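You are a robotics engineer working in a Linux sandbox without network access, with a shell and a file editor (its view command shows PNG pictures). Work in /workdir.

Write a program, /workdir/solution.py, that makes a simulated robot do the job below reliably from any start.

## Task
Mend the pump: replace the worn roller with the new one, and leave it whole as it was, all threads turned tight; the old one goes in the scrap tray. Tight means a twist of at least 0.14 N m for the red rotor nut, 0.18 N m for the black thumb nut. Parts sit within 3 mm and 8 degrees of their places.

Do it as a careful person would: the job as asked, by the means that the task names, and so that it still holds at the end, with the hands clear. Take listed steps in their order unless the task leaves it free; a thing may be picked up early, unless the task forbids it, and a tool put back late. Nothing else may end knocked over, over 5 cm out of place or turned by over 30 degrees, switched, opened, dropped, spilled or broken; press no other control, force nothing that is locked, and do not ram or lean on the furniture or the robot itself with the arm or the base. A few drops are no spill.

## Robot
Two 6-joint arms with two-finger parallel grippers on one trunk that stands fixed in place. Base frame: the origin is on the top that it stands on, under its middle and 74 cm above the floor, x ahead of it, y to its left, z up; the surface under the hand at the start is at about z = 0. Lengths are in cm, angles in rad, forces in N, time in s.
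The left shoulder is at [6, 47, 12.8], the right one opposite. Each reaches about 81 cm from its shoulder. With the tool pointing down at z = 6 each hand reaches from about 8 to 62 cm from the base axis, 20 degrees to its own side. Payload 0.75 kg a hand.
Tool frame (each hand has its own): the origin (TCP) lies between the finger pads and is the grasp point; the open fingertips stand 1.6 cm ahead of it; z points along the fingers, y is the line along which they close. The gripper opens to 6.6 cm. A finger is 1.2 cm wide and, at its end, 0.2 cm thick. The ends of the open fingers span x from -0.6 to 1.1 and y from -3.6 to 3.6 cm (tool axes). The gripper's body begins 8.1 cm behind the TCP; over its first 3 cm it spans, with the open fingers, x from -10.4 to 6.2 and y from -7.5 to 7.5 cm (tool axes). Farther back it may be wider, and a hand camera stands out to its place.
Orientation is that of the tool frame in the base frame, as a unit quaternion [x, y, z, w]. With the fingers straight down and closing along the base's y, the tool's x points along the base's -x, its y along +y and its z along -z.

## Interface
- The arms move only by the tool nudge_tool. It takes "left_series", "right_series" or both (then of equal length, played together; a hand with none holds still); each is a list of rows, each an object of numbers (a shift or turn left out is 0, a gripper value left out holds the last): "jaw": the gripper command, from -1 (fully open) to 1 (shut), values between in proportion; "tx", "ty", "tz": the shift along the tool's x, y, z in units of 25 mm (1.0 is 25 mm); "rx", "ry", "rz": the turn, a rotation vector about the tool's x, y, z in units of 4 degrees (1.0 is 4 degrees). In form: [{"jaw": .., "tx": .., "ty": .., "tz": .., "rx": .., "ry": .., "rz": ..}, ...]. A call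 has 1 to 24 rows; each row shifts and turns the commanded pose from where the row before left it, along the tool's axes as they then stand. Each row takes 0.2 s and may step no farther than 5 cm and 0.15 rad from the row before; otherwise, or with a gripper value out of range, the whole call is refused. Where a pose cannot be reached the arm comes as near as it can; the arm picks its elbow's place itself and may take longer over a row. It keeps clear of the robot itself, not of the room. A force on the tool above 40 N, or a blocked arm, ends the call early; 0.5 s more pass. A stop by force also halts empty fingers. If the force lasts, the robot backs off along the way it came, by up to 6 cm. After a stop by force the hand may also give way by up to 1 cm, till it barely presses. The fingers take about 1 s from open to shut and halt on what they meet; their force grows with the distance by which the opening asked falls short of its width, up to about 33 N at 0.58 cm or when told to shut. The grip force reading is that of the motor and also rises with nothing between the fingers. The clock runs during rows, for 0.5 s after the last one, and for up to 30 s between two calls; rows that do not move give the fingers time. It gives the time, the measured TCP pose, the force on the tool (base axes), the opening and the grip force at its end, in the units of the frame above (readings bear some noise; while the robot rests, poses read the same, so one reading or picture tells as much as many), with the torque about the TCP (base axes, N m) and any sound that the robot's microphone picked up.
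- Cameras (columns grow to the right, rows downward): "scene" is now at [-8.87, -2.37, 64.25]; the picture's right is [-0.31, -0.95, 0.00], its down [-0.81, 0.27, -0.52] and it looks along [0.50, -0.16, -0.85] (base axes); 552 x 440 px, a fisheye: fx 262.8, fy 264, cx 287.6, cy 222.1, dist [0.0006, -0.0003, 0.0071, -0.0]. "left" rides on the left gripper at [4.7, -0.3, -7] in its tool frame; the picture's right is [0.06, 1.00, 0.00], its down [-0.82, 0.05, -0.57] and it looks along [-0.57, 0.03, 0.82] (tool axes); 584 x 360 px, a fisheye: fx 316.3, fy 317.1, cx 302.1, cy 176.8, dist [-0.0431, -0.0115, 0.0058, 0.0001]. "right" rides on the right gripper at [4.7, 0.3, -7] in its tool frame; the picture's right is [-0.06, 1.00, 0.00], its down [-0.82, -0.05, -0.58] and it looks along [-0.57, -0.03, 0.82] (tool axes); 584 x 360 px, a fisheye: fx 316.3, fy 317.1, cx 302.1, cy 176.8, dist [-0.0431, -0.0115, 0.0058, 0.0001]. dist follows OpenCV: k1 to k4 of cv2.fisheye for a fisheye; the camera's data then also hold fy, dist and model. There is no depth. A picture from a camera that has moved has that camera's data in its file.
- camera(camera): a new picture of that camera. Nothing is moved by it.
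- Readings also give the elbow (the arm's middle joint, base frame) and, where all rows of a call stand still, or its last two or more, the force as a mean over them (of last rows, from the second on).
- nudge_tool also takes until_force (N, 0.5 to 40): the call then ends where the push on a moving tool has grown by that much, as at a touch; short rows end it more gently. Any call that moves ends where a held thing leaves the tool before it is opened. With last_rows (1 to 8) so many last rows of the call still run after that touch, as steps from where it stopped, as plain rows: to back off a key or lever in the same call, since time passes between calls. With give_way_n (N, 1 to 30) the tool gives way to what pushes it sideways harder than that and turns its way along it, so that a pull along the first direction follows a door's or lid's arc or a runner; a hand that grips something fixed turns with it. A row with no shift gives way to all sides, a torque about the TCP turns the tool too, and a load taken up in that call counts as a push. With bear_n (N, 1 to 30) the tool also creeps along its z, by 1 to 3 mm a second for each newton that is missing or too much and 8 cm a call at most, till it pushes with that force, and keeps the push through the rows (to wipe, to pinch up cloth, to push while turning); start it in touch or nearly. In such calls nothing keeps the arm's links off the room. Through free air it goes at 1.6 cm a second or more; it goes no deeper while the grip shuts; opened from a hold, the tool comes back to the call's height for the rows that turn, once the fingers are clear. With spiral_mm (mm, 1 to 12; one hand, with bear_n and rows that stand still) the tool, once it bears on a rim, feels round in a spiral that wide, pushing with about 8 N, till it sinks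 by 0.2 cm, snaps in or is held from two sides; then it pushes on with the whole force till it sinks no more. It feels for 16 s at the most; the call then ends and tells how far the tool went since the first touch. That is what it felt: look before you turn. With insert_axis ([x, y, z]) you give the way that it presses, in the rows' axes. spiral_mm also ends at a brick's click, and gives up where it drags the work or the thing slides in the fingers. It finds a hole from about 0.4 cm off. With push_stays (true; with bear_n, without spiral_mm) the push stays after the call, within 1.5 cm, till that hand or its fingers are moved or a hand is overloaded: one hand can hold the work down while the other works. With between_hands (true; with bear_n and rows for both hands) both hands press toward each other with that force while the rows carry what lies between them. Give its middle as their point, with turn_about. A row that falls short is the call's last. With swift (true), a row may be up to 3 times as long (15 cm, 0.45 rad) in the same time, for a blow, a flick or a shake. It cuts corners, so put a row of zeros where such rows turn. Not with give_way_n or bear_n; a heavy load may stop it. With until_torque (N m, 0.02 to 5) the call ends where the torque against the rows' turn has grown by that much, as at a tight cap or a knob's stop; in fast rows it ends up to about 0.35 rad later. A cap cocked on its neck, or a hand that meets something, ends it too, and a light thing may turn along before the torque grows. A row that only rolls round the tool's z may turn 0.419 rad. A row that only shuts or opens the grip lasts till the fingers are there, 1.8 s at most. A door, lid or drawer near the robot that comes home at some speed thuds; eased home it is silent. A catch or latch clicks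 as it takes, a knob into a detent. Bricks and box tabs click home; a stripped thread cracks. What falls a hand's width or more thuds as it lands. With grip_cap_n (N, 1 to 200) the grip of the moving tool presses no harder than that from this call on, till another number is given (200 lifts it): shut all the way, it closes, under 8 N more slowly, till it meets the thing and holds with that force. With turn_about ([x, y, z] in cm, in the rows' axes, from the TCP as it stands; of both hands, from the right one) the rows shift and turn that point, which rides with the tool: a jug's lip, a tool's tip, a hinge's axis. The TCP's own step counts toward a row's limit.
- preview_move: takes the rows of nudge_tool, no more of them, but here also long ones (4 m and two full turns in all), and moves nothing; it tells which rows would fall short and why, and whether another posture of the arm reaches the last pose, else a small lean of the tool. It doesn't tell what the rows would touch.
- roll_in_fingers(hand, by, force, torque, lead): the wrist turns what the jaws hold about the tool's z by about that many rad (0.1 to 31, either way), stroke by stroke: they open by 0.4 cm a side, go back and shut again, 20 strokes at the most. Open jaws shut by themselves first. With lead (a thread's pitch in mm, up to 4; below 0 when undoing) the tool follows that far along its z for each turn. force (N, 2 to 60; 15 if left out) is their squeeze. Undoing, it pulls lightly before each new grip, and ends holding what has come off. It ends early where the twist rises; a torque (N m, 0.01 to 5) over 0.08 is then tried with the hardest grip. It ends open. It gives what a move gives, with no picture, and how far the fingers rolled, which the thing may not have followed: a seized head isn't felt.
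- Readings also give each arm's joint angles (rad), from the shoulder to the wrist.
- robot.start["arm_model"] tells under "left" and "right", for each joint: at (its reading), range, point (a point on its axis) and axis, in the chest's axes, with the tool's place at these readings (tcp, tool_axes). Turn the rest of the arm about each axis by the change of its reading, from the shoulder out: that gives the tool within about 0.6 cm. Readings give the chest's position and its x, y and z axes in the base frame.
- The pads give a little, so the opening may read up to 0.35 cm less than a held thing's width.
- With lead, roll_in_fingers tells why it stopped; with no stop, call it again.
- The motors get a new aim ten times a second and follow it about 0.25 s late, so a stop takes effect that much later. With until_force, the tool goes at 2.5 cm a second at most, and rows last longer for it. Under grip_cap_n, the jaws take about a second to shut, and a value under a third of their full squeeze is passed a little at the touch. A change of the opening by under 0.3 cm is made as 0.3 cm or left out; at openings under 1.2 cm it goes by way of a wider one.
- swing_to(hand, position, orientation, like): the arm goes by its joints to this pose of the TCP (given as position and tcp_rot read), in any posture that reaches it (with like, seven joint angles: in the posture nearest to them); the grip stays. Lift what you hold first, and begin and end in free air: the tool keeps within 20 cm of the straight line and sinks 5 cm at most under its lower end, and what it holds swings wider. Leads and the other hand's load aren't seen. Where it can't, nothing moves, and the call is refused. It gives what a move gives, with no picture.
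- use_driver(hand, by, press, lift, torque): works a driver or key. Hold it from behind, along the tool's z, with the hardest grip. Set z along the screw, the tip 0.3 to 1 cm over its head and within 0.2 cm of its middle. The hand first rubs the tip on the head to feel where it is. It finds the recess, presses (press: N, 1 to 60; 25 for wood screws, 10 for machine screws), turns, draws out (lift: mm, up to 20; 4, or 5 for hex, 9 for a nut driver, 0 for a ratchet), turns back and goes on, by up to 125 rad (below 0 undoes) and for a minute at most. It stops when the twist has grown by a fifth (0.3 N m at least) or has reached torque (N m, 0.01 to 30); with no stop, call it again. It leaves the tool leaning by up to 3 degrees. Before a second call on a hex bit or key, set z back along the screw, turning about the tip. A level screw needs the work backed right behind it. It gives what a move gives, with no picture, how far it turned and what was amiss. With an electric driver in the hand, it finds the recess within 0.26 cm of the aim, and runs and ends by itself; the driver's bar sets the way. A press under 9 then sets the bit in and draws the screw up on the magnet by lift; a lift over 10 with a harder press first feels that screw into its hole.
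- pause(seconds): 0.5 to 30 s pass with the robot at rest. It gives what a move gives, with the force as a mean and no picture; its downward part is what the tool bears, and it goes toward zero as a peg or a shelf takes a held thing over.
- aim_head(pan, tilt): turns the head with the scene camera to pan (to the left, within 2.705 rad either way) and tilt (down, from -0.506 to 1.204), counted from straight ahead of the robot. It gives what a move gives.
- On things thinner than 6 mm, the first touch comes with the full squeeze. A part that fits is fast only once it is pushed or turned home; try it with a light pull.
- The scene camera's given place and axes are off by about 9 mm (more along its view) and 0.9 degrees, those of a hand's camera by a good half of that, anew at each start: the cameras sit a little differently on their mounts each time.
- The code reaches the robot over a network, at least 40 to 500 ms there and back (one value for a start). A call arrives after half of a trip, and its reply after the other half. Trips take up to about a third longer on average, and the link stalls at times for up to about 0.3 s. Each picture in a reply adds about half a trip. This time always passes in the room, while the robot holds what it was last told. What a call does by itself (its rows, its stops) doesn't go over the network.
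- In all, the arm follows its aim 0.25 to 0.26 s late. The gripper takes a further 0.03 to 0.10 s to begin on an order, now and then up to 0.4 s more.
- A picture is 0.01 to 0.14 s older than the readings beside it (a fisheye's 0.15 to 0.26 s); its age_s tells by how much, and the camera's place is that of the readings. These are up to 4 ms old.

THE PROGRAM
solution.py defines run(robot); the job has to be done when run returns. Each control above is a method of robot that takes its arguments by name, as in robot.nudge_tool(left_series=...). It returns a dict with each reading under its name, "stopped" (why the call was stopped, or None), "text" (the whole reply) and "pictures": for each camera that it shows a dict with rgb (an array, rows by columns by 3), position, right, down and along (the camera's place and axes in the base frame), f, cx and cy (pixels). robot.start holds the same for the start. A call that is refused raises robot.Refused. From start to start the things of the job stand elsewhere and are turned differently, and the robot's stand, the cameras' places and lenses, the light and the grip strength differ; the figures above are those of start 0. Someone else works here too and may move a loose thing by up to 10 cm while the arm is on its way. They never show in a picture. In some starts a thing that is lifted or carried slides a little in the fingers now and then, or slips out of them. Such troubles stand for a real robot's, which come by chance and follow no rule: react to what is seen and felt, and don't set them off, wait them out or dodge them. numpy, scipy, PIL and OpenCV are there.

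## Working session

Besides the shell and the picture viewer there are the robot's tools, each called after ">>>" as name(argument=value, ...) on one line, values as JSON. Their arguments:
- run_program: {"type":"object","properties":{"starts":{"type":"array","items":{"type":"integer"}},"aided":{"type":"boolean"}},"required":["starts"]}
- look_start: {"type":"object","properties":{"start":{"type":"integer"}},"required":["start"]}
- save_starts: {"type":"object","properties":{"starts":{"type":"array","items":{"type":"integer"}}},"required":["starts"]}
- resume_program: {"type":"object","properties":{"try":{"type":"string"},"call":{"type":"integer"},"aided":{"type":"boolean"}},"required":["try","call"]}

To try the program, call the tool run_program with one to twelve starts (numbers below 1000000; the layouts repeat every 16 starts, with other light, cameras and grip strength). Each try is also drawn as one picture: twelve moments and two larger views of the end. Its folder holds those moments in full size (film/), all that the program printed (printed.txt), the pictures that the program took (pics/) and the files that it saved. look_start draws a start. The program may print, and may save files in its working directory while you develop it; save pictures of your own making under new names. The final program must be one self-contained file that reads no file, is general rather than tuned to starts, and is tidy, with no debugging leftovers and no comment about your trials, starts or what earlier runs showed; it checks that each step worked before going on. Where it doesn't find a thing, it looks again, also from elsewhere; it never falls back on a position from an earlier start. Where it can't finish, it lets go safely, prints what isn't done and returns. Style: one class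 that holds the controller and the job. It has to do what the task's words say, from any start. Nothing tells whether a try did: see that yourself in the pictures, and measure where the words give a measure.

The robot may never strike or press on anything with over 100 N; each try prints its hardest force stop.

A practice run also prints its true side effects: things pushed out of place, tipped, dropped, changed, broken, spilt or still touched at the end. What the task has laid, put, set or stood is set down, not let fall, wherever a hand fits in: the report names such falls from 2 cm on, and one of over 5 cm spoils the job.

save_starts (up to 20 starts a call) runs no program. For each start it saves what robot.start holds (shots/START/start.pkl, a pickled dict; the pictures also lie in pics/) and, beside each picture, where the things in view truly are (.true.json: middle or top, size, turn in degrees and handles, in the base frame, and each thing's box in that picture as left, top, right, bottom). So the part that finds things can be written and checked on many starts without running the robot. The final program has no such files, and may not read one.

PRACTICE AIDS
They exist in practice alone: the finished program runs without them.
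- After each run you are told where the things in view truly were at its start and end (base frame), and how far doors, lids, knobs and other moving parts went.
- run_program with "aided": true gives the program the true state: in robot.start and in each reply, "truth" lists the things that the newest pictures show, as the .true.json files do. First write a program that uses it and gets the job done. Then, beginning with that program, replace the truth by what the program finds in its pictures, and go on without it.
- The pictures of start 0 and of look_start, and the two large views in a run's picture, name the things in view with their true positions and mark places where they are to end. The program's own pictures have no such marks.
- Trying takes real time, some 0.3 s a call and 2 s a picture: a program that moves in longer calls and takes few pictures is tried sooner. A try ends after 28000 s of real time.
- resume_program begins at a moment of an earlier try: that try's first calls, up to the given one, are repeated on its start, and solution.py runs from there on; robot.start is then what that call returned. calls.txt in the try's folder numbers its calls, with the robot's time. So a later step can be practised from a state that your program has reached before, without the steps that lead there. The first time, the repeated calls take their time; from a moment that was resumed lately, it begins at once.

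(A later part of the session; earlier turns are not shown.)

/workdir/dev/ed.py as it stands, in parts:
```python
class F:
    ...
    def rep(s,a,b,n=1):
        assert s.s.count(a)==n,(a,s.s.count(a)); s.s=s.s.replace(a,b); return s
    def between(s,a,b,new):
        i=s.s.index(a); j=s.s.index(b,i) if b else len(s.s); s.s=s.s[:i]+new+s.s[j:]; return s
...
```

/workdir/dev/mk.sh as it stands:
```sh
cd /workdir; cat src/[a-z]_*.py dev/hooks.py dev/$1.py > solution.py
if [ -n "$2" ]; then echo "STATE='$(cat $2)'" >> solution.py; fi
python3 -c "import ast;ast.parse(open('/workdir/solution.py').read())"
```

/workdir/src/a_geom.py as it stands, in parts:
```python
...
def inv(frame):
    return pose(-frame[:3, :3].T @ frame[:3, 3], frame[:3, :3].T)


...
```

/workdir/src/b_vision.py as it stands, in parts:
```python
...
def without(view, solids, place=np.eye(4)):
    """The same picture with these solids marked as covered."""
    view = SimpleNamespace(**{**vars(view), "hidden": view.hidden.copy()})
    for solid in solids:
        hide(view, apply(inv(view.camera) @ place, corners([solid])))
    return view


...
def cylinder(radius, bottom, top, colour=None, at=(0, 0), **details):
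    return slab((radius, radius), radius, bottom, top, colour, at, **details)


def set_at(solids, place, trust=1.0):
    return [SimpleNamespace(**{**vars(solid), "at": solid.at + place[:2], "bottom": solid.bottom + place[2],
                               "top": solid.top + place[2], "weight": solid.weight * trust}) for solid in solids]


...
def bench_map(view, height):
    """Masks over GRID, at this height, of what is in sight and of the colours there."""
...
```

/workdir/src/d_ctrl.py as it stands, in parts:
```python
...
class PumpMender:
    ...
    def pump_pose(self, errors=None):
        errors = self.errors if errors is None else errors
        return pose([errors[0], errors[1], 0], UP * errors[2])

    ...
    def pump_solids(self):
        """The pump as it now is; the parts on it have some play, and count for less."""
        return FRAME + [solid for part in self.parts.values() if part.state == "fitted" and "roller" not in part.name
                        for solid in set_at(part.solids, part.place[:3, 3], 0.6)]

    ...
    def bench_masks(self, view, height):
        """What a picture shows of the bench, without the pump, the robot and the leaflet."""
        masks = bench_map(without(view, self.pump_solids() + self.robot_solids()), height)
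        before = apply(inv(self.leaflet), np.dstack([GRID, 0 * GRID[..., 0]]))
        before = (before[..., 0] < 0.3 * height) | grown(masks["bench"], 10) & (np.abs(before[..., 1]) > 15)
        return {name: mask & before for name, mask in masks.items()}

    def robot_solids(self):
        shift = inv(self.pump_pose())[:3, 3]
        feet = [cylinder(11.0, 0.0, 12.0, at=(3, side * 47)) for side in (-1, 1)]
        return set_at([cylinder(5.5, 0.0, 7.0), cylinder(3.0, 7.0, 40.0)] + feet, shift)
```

```bash
cd /workdir; sed -n 268,302p src/e_job.py; cat dev/t16.py; cat dev/ov.py; cat dev/ed.py
```

```text
        hand, goal = self.choose(self.grasps(part, part.place, hand), self.room_for(part), part)
        if hand is None:
            raise RuntimeError(f"the fingers can't get at the {part.name}")
        yaw, lean = yaw_of(goal) - heading(part.place), np.arcsin(-goal[2, 0])
        heights = (2.5, 0.0)
        if apart(self.tool(hand), goal) > 1.5 or np.linalg.norm(gap(self.tool(hand), goal)[3:]) > 0.25:
            heights = (6.0, *heights)
        for height in heights:
            goal = raised(grasp_at(part, part.place, yaw, lean), height)
            if height > 3:
                self.travel(hand, goal, self.room_for(part))
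            else:
                self.move(hand, goal, jaw=self.room_for(part), pace=1.0)
            doubt = 1.0 if height > 3 else 0.4
            place = self.sight_part(self.picture(hand), part, part.place, scatter(doubt, doubt, 0.3, 0.008, 0.008, 0.04),
                                    int(24 * doubt))
            if place is None and (height or not self.setbacks):
                raise RuntimeError(f"the {part.name} is no longer where it was")
            part.place = part.place if place is None else place
        self.settle(hand, grasp_at(part, part.place, yaw, lean))
        self.grip(hand, part)
        self.take(hand, part)
        self.move(hand, raised(self.tool(hand), 3), pace=1.5)
        self.check_load(self.picture(hand))
        return hand

    def lower(self, hand, goal, state):
        """Sets what the hand holds down, where the tool has this pose, and draws the hand up."""
        arm = self.arms[hand]
        place = goal @ arm.grasp
        if not arm.unsure:
            self.check_load(self.picture(hand))
        goal = place @ inv(arm.grasp)
        goal = raised(goal, max(place[2, 3] - apply(goal, gripper_points(self.opening(hand)))[:, 2].min(), 0))
        self.move(hand, raised(goal, 1.2), pace=1.5)
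from ov import *
class R:
    Refused=KeyError
    def __init__(s,st): s.start=st
    def camera(s,camera): return s.start
    def aim_head(s,**k): return s.start
PumpMender.note=lambda s,*a,view=None,fit=None: None
PumpMender.keep=lambda s,v:None
PumpMender.rest=lambda s,h:None
import time
ims=[]
for i in range(16):
    v=S(i); m=PumpMender(R(v.start)); t=time.time(); m.find_pump()
    c=np.array(v.T['amber pump guard']['centre'][:2]); m.errors[:2]=c
    im=np.zeros(GRID.shape[:2]+(3,),np.uint8); im[m.free]=(60,80,120)
    sv=m.scene_view(); m.scene_view=lambda: sv
    for p in list(m.parts.values())[:5]:
        h=m.hand_for(p); a=m.arms[h]; g=m.choose([(abs(wrapped(y))*.5,h,grasp_at(p,p.seat,y)) for y in m.yaws_at_pump(p)])[1]
        a.holds=p.name; a.grasp=inv(g)@p.seat; p.state='held'; m.tool=lambda hand,g=g:g
        try: goal=m.free_place(h,[h])
        except RuntimeError as e: print(i,e); a.holds=None; continue
        p.place=goal@a.grasp; p.state='loose'; a.holds=None
        im[plan_distance(p.solids[0],apply(inv(p.place),np.dstack([GRID,0*m.free])))<0]={'black':(0,0,0),'amber':(255,150,0),'red':(255,0,0),'blue':(0,0,255)}[p.colour] if p.colour!='black' else (0,255,0)
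    print(i,'%.1fs'%(time.time()-t),m.tray is not None,end='; ')
    ims.append(im[::-1,::-1][20:,10:-10])
save(ims,4)
import pickle,sys,glob,os,numpy as np,cv2
_src=''.join(open(f).read() for f in sorted(glob.glob('/workdir/src/[a-z]_*.py'))); open('/tmp/all_src.py','w').write(_src); exec(compile(_src,'/tmp/all_src.py','exec'),globals())
sys.path.insert(0,'/workdir/dev'); from m import mont
np.set_printoptions(precision=2,suppress=True,linewidth=200)
_L={}
def LOG(run):
    if run not in _L: _L[run]=pickle.load(open(glob.glob(f'/workdir/runs/{run}*')[0]+'/log.pkl','rb'))
    return _L[run]
def V(run,i):
    e=LOG(run)[i]; v=make_view(e['pic']); v.camera=e['camera']; v.tool=e['tool']; v.hand=e['hand']; v.e=e; v.raw=e['rgb']
    v.hidden=np.unpackbits(e['hidden'])[:v.hidden.size].reshape(v.hidden.shape)*255
    if v.hand!='scene': v.opening=e['reading'][v.hand+'_gripper_width']
    return v
def circ(c,r,n=40,a0=0,a1=2*np.pi):
    a=np.linspace(a0,a1,n); return np.c_[c[0]+r*np.cos(a),c[1]+r*np.sin(a),c[2]+0*a]
def crop(v,centre,half,sc,curves=(),pts=(),gain=1):
    c=np.round(pixels_of(v,np.array([centre],float))[0]).astype(int) if len(centre)==3 else np.array(centre,int)
    M=np.array([[sc,0,-(c[0]-half)*sc],[0,sc,-(c[1]-half)*sc]],float)
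    im=cv2.warpAffine(np.clip(v.raw*float(gain),0,255).astype(np.uint8),M,(2*half*sc,2*half*sc),flags=cv2.INTER_CUBIC)
    for cu in curves:
        for p in pixels_of(v,cu)*sc+M[:,2]: cv2.circle(im,tuple(np.round(p).astype(int).tolist()),1,(0,255,0),-1)
    for P,col in pts:
        for p in P*sc+M[:,2]: cv2.circle(im,tuple(np.round(p).astype(int).tolist()),1,col,-1)
    return im
import json
def S(i,cam='scene'):
    s=pickle.load(open(f'/workdir/shots/{i}/start.pkl','rb')); v=make_view(s['pictures'][cam]); v.camera=v.given; v.raw=s['pictures'][cam]['rgb']; v.start=s; v.hand=cam; v.T={}
    for f in glob.glob(f'/workdir/shots/{i}/pics/*.true.json'):
        d=json.load(open(f)); d=d['things'] if isinstance(d,dict) and 'things' in d else d
        for t in d:
            if 'centre' in t and not (t['name']=='roller' and t['centre'][2]>3): v.T[t['name']]=t
    return v
def mender(run,state='end'):
    import base64,zlib
    m=PumpMender.__new__(PumpMender); vars(m).update(pickle.loads(zlib.decompress(base64.b64decode(open(glob.glob(f'/workdir/runs/{run}*')[0]+f'/state_{state}.txt').read()))))
    PumpMender.note=lambda s,*a,view=None,fit=None: print(*a); PumpMender.keep=lambda s,v:None
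    return m
def at(m,run,i):
    e=LOG(run)[i]; m.reading=e['reading']; m.errors=e['errors']
    for n,(s,p) in e['states'].items(): m.parts[n].state,m.parts[n].place=s,p
    for h,(a,g) in e['holds'].items(): m.arms[h].holds,m.arms[h].grasp=a,g
    return V(run,i)
def maskim(M):
    k=np.zeros(GRID.shape[:2]+(3,),np.uint8); k[M['seen']]=(90,90,90)
    for n,c in (('bench',(60,80,120)),('amber',(255,150,0)),('yellow',(255,255,0)),('white',(255,255,255)),('red',(255,0,0)),('blue',(0,0,255)),('black',(0,60,0)),('brown',(120,60,0))): k[M[n]]=c
    return k[::-1,::-1]
def save(ims,cols,sc=1):
    H=max(i.shape[0] for i in ims); W=max(i.shape[1] for i in ims); ims=[np.pad(i,((0,H-i.shape[0]),(0,W-i.shape[1]),(0,0))) for i in ims]; ims+=[0*ims[0]]*(-len(ims)%cols)
    im=np.vstack([np.hstack(ims[i:i+cols]) for i in range(0,len(ims),cols)]); cv2.imwrite('/workdir/view/a.png',cv2.resize(im,None,fx=sc,fy=sc,interpolation=cv2.INTER_AREA)[...,::-1])
def dots(v):
    im=v.raw.copy()
    for a,b in v.e.get('fits',[]):
        for P,col in ((a,(255,0,0)),(b,(0,255,0))):
            for p in P: cv2.circle(im,tuple(np.round(p).astype(int).tolist()),1,col,-1)
    return im
class F:
    def __init__(s,p): s.p='/workdir/'+p; s.s=open(s.p).read()
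    def rep(s,a,b,n=1):
        assert s.s.count(a)==n,(a,s.s.count(a)); s.s=s.s.replace(a,b); return s
    def between(s,a,b,new):
        i=s.s.index(a); j=s.s.index(b,i) if b else len(s.s); s.s=s.s[:i]+new+s.s[j:]; return s
    def __enter__(s): return s
    def __exit__(s,t,*a):
        if t is None: open(s.p,'w').write(s.s)
```

View /workdir/start0/pics/000_scene.png

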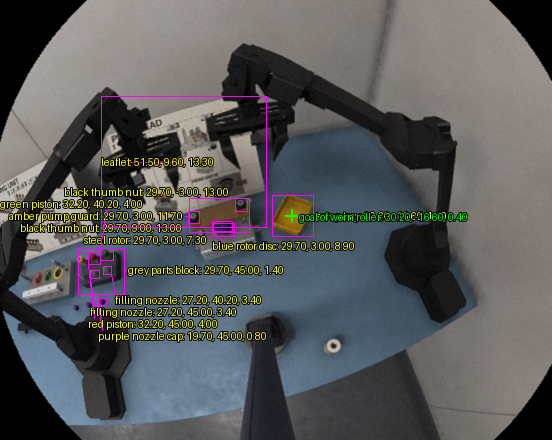

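```bash
cd /workdir/dev; python3 - <<'E'
from ed import F
with F('src/d_ctrl.py') as f:
    f.rep("masks = bench_map(without(view, self.pump_solids() + self.robot_solids()), height)","masks = bench_map(without(view, self.pump_solids() + self.robot_solids(7.0)), height)")
    f.between("    def robot_solids(self):",None,'''    def robot_solids(self, up_to=40.0):
        feet = [cylinder(11.0, 0.0, 12.0, at=(3, side * 47)) for side in (-1, 1)]
        return set_at([cylinder(5.5, 0.0, 7.0), cylinder(3.0, 0.0, up_to)] + feet, inv(self.pump_pose())[:3, 3])
''')
E
python3 t16.py; echo; cat t12.py; python3 t12.py
```

```text
0 0.7s True; 1 0.7s True; 2 0.7s True; 3 0.7s True; 4 0.7s True; 5 0.7s True; 6 0.7s True; 7 0.7s True; 8 0.7s True; 9 0.7s True; 10 0.7s True; 11 0.7s True; 12 0.7s True; 13 0.7s True; 14 0.7s True; 15 0.7s True; 
from ov import *
class R:
    Refused=KeyError
    def __init__(s,st): s.start=st
    def camera(s,camera): return s.start
    def aim_head(s,**k): return s.start
PumpMender.note=lambda s,*a,view=None,fit=None: print(*a,end=' | ')
PumpMender.keep=lambda s,v:None
PumpMender.rest=lambda s,h:None
import time
for i in range(16):
    v=S(i); m=PumpMender(R(v.start)); t=time.time()
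    print(i,end=' ')
    try: m.find_pump()
    except RuntimeError as e: print(e); continue
    c=np.array(v.T['amber pump guard']['centre'][:2]); L=v.T.get('leaflet')
    print('err',m.errors[:2]-c,'tray',np.array(v.T['scrap tray']['centre'][:2])-c,L and (round(L['centre'][0]-9.65-c[0]+np.tan(np.radians(L['yaw']+90))*(L['centre'][1]-c[1]),1),L['yaw']+90),end=' ')
    p=m.parts['new roller']; pl=pose([*(np.array(v.T['roller']['centre'][:2])-c),0]) if 'roller' in v.T else None
    if pl is not None:
        h,g=m.choose(m.grasps(p,pl,m.hand_for(p)),3.0,p)
        print(h,g is not None and (round(np.degrees(yaw_of(g))),round(np.degrees(np.pi-tilt(g))),round(m.clearance(g,3.0,p),1)),end=' ')
    print('%.1fs'%(time.time()-t))
0 pump (269, np.float64(0.7911764705882353), array([-0.25,  2.95, -0.3 ])) | leaflet (np.float64(11.458076145764082), np.float64(0.01355533823101074)) tray [  0.19 -19.5 ] | err [ 0.05 -0.05] tray [  0.5 -19.6] (np.float64(12.2), 0.0) right (75, 0, np.float64(-0.0)) 0.6s
1 pump (241, np.float64(0.7438271604938271), array([-0.19, -7.8 , -0.18])) | leaflet (np.float64(12.958559627417298), np.float64(0.760462647016805)) tray [  1.97 -19.16] | err [ 0.11 -0.8 ] tray [  2.1 -18.9] None right (-15, 0, np.float64(1.5)) 0.6s
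2 pump (251, np.float64(0.7652439024390244), array([-2.37,  4.2 ,  0.55])) | leaflet (np.float64(12.22400088527465), np.float64(0.7532645553267183)) tray [ -9.99 -16.89] | err [-2.07  1.2 ] tray [ -9.8 -16.8] (np.float64(12.9), 1.0) None False 0.6s
3 pump (255, np.float64(0.7870370370370371), array([-0.89,  3.29, -0.64])) | leaflet (np.float64(13.686230148131889), np.float64(-0.7040552516148372)) tray [ -6.33 -17.88] | err [-0.59  0.29] tray [ -6.3 -18.1] (np.float64(14.3), 0.0) left (165, 0, np.float64(0.7)) 0.6s
4 pump (271, np.float64(0.7970588235294118), array([ 5.28,  2.4 , -0.01])) | leaflet (np.float64(6.942005259247356), np.float64(3.4244884278112067)) tray [-10.67 -16.24] | err [ 0.58 -0.6 ] tray [-10.5 -16.1] (np.float64(7.2), 4.0) left (-75, 0, np.float64(4.2)) 0.6s
5 pump (262, np.float64(0.7797619047619048), array([4.63, 3.2 , 0.46])) | leaflet (np.float64(8.244432769065888), np.float64(2.082602007035147)) tray [ -2.7  -21.09] | err [-0.07  0.2 ] tray [ -2.5 -21.2] (np.float64(8.7), 2.0) right (15, 0, np.float64(1.7)) 0.8s
6 pump (254, np.float64(0.7470588235294118), array([ 4.52, -6.69, -0.04])) | leaflet (np.float64(7.785655918388061), np.float64(4.223528839446804)) tray [  5.8  -27.49] | err [-0.18  0.31] tray [  5.9 -27.6] (np.float64(8.4), 4.0) right (-90, 0, np.float64(1.5)) 0.4s
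7 pump (269, np.float64(0.7911764705882353), array([ 5.56,  3.44, -0.45])) | leaflet (np.float64(12.02717957624175), np.float64(-4.725758555649771)) tray [ -5.3 -32.9] | err [0.86 0.44] tray [ -5.2 -33. ] (np.float64(12.4), -4.0) right (105, 0, np.float64(0.5)) 0.7s
8 pump (276, np.float64(0.8117647058823529), array([ 0.78, -2.9 ,  0.14])) | leaflet (np.float64(13.715039279937667), np.float64(-0.1823148856930761)) tray [  3.5  -23.18] | err [ 1.08 -0.9 ] tray [  3.9 -22.8] (np.float64(14.3), 0.0) right (15, 0, np.float64(4.4)) 0.4s
9 pump (268, np.float64(0.7928994082840237), array([ 5.32, -1.68,  0.11])) | leaflet (np.float64(11.0799784298471), np.float64(7.734128514828515)) tray [  0.3  -24.23] | err [0.62 0.32] tray [  0.3 -24.4] (np.float64(11.2), 7.0) right (-45, 0, np.float64(0.4)) 0.6s
10 pump (277, np.float64(0.8195266272189349), array([-1.35, -2.15,  0.37])) | leaflet (np.float64(10.735882982181831), np.float64(-0.10383895932791928)) tray [ -4.29 -28.85] | err [-1.05 -0.15] tray [ -4.1 -28.6] (np.float64(11.2), 0.0) left (90, 0, np.float64(0.5)) 0.7s
11 pump (268, np.float64(0.7928994082840237), array([4.45, 2.2 , 0.17])) | leaflet (np.float64(7.358658661251954), np.float64(7.601200614578993)) tray [-13.77 -16.44] | err [-0.25 -0.8 ] tray [-13.5 -16.4] (np.float64(8.1), 8.0) left (0, 28, np.float64(0.6)) 0.4s
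12 pump (267, np.float64(0.7970149253731343), array([ 0.58, -1.62,  0.42])) | leaflet (np.float64(8.481538851125372), np.float64(7.4704512306985364)) tray [ -6.7  -25.18] | err [0.88 0.38] tray [ -6.6 -24.8] (np.float64(9.1), 7.0) right (-90, 0, np.float64(1.1)) 0.6s
13 pump (276, np.float64(0.8165680473372781), array([ 4.33,  3.58, -0.84])) | leaflet (np.float64(13.753789343677573), np.float64(-0.06837117309664868)) tray [-16.37 -10.38] | err [-0.37  0.58] tray [-16.4 -10.2] (np.float64(14.2), 0.0) left (-90, 15, np.float64(-0.1)) 0.7s
14 pump (212, np.float64(0.8122605363984674), array([6.14, 0.05, 0.6 ])) | leaflet (np.float64(13.572022105880226), np.float64(1.7290429578600557)) tray [  4.47 -17.93] | err [1.44 2.05] tray [  4.4 -17.8] (np.float64(14.2), 0.0) left (90, 15, np.float64(0.2)) 0.7s
15 pump (258, np.float64(0.7724550898203593), array([5.79, 1.72, 0.16])) | leaflet (np.float64(14.04360375219049), np.float64(1.5765500551837186)) tray [  4.26 -16.  ] | err [ 1.09 -1.28] tray [  4.5 -15.8] (np.float64(14.2), 0.0) right (0, 0, np.float64(1.8)) 0.8s
```

View /workdir/view/a.png

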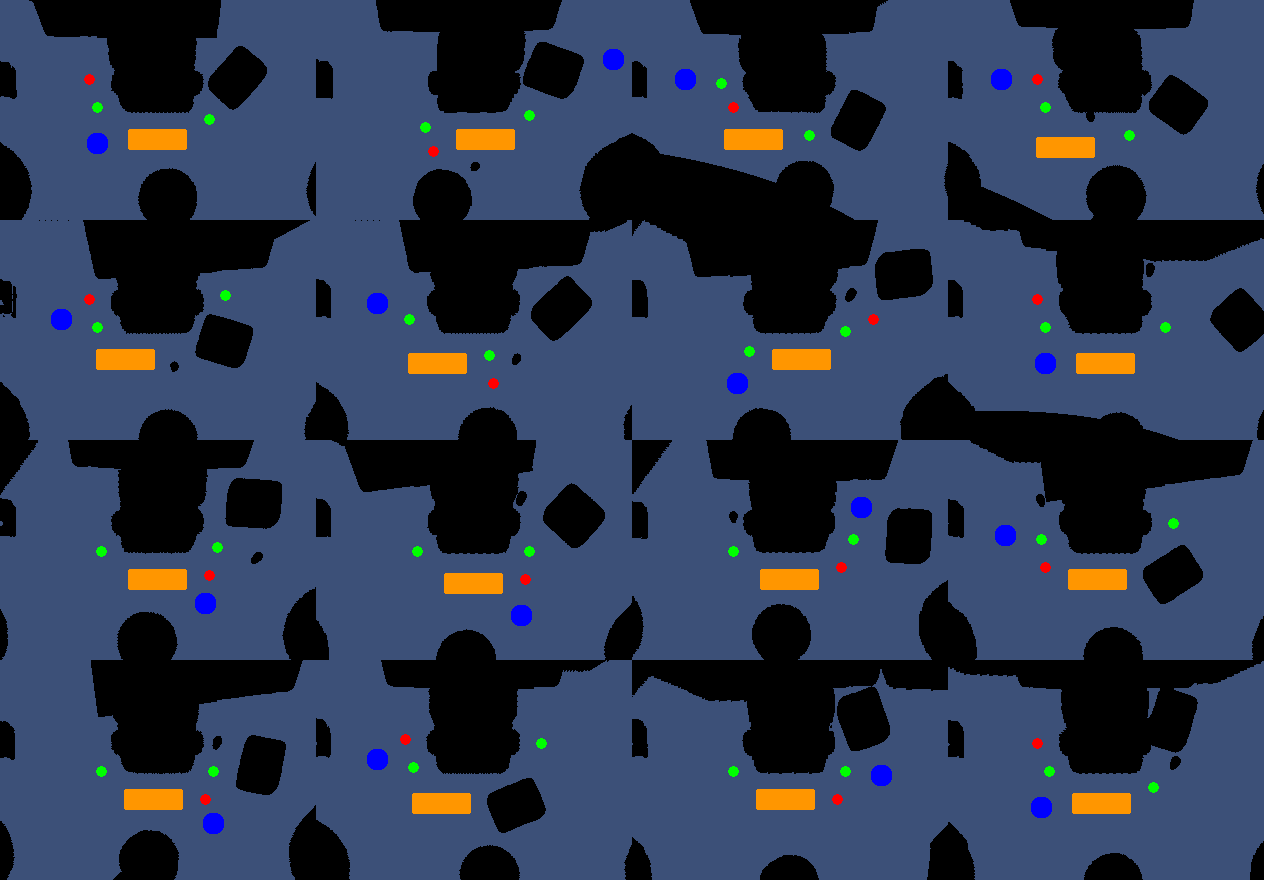

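```bash
cd /workdir; sed -i '/if self.aided: truth/d' src/e_job.py; sh dev/mk.sh e1
```

```text
(no output)
```

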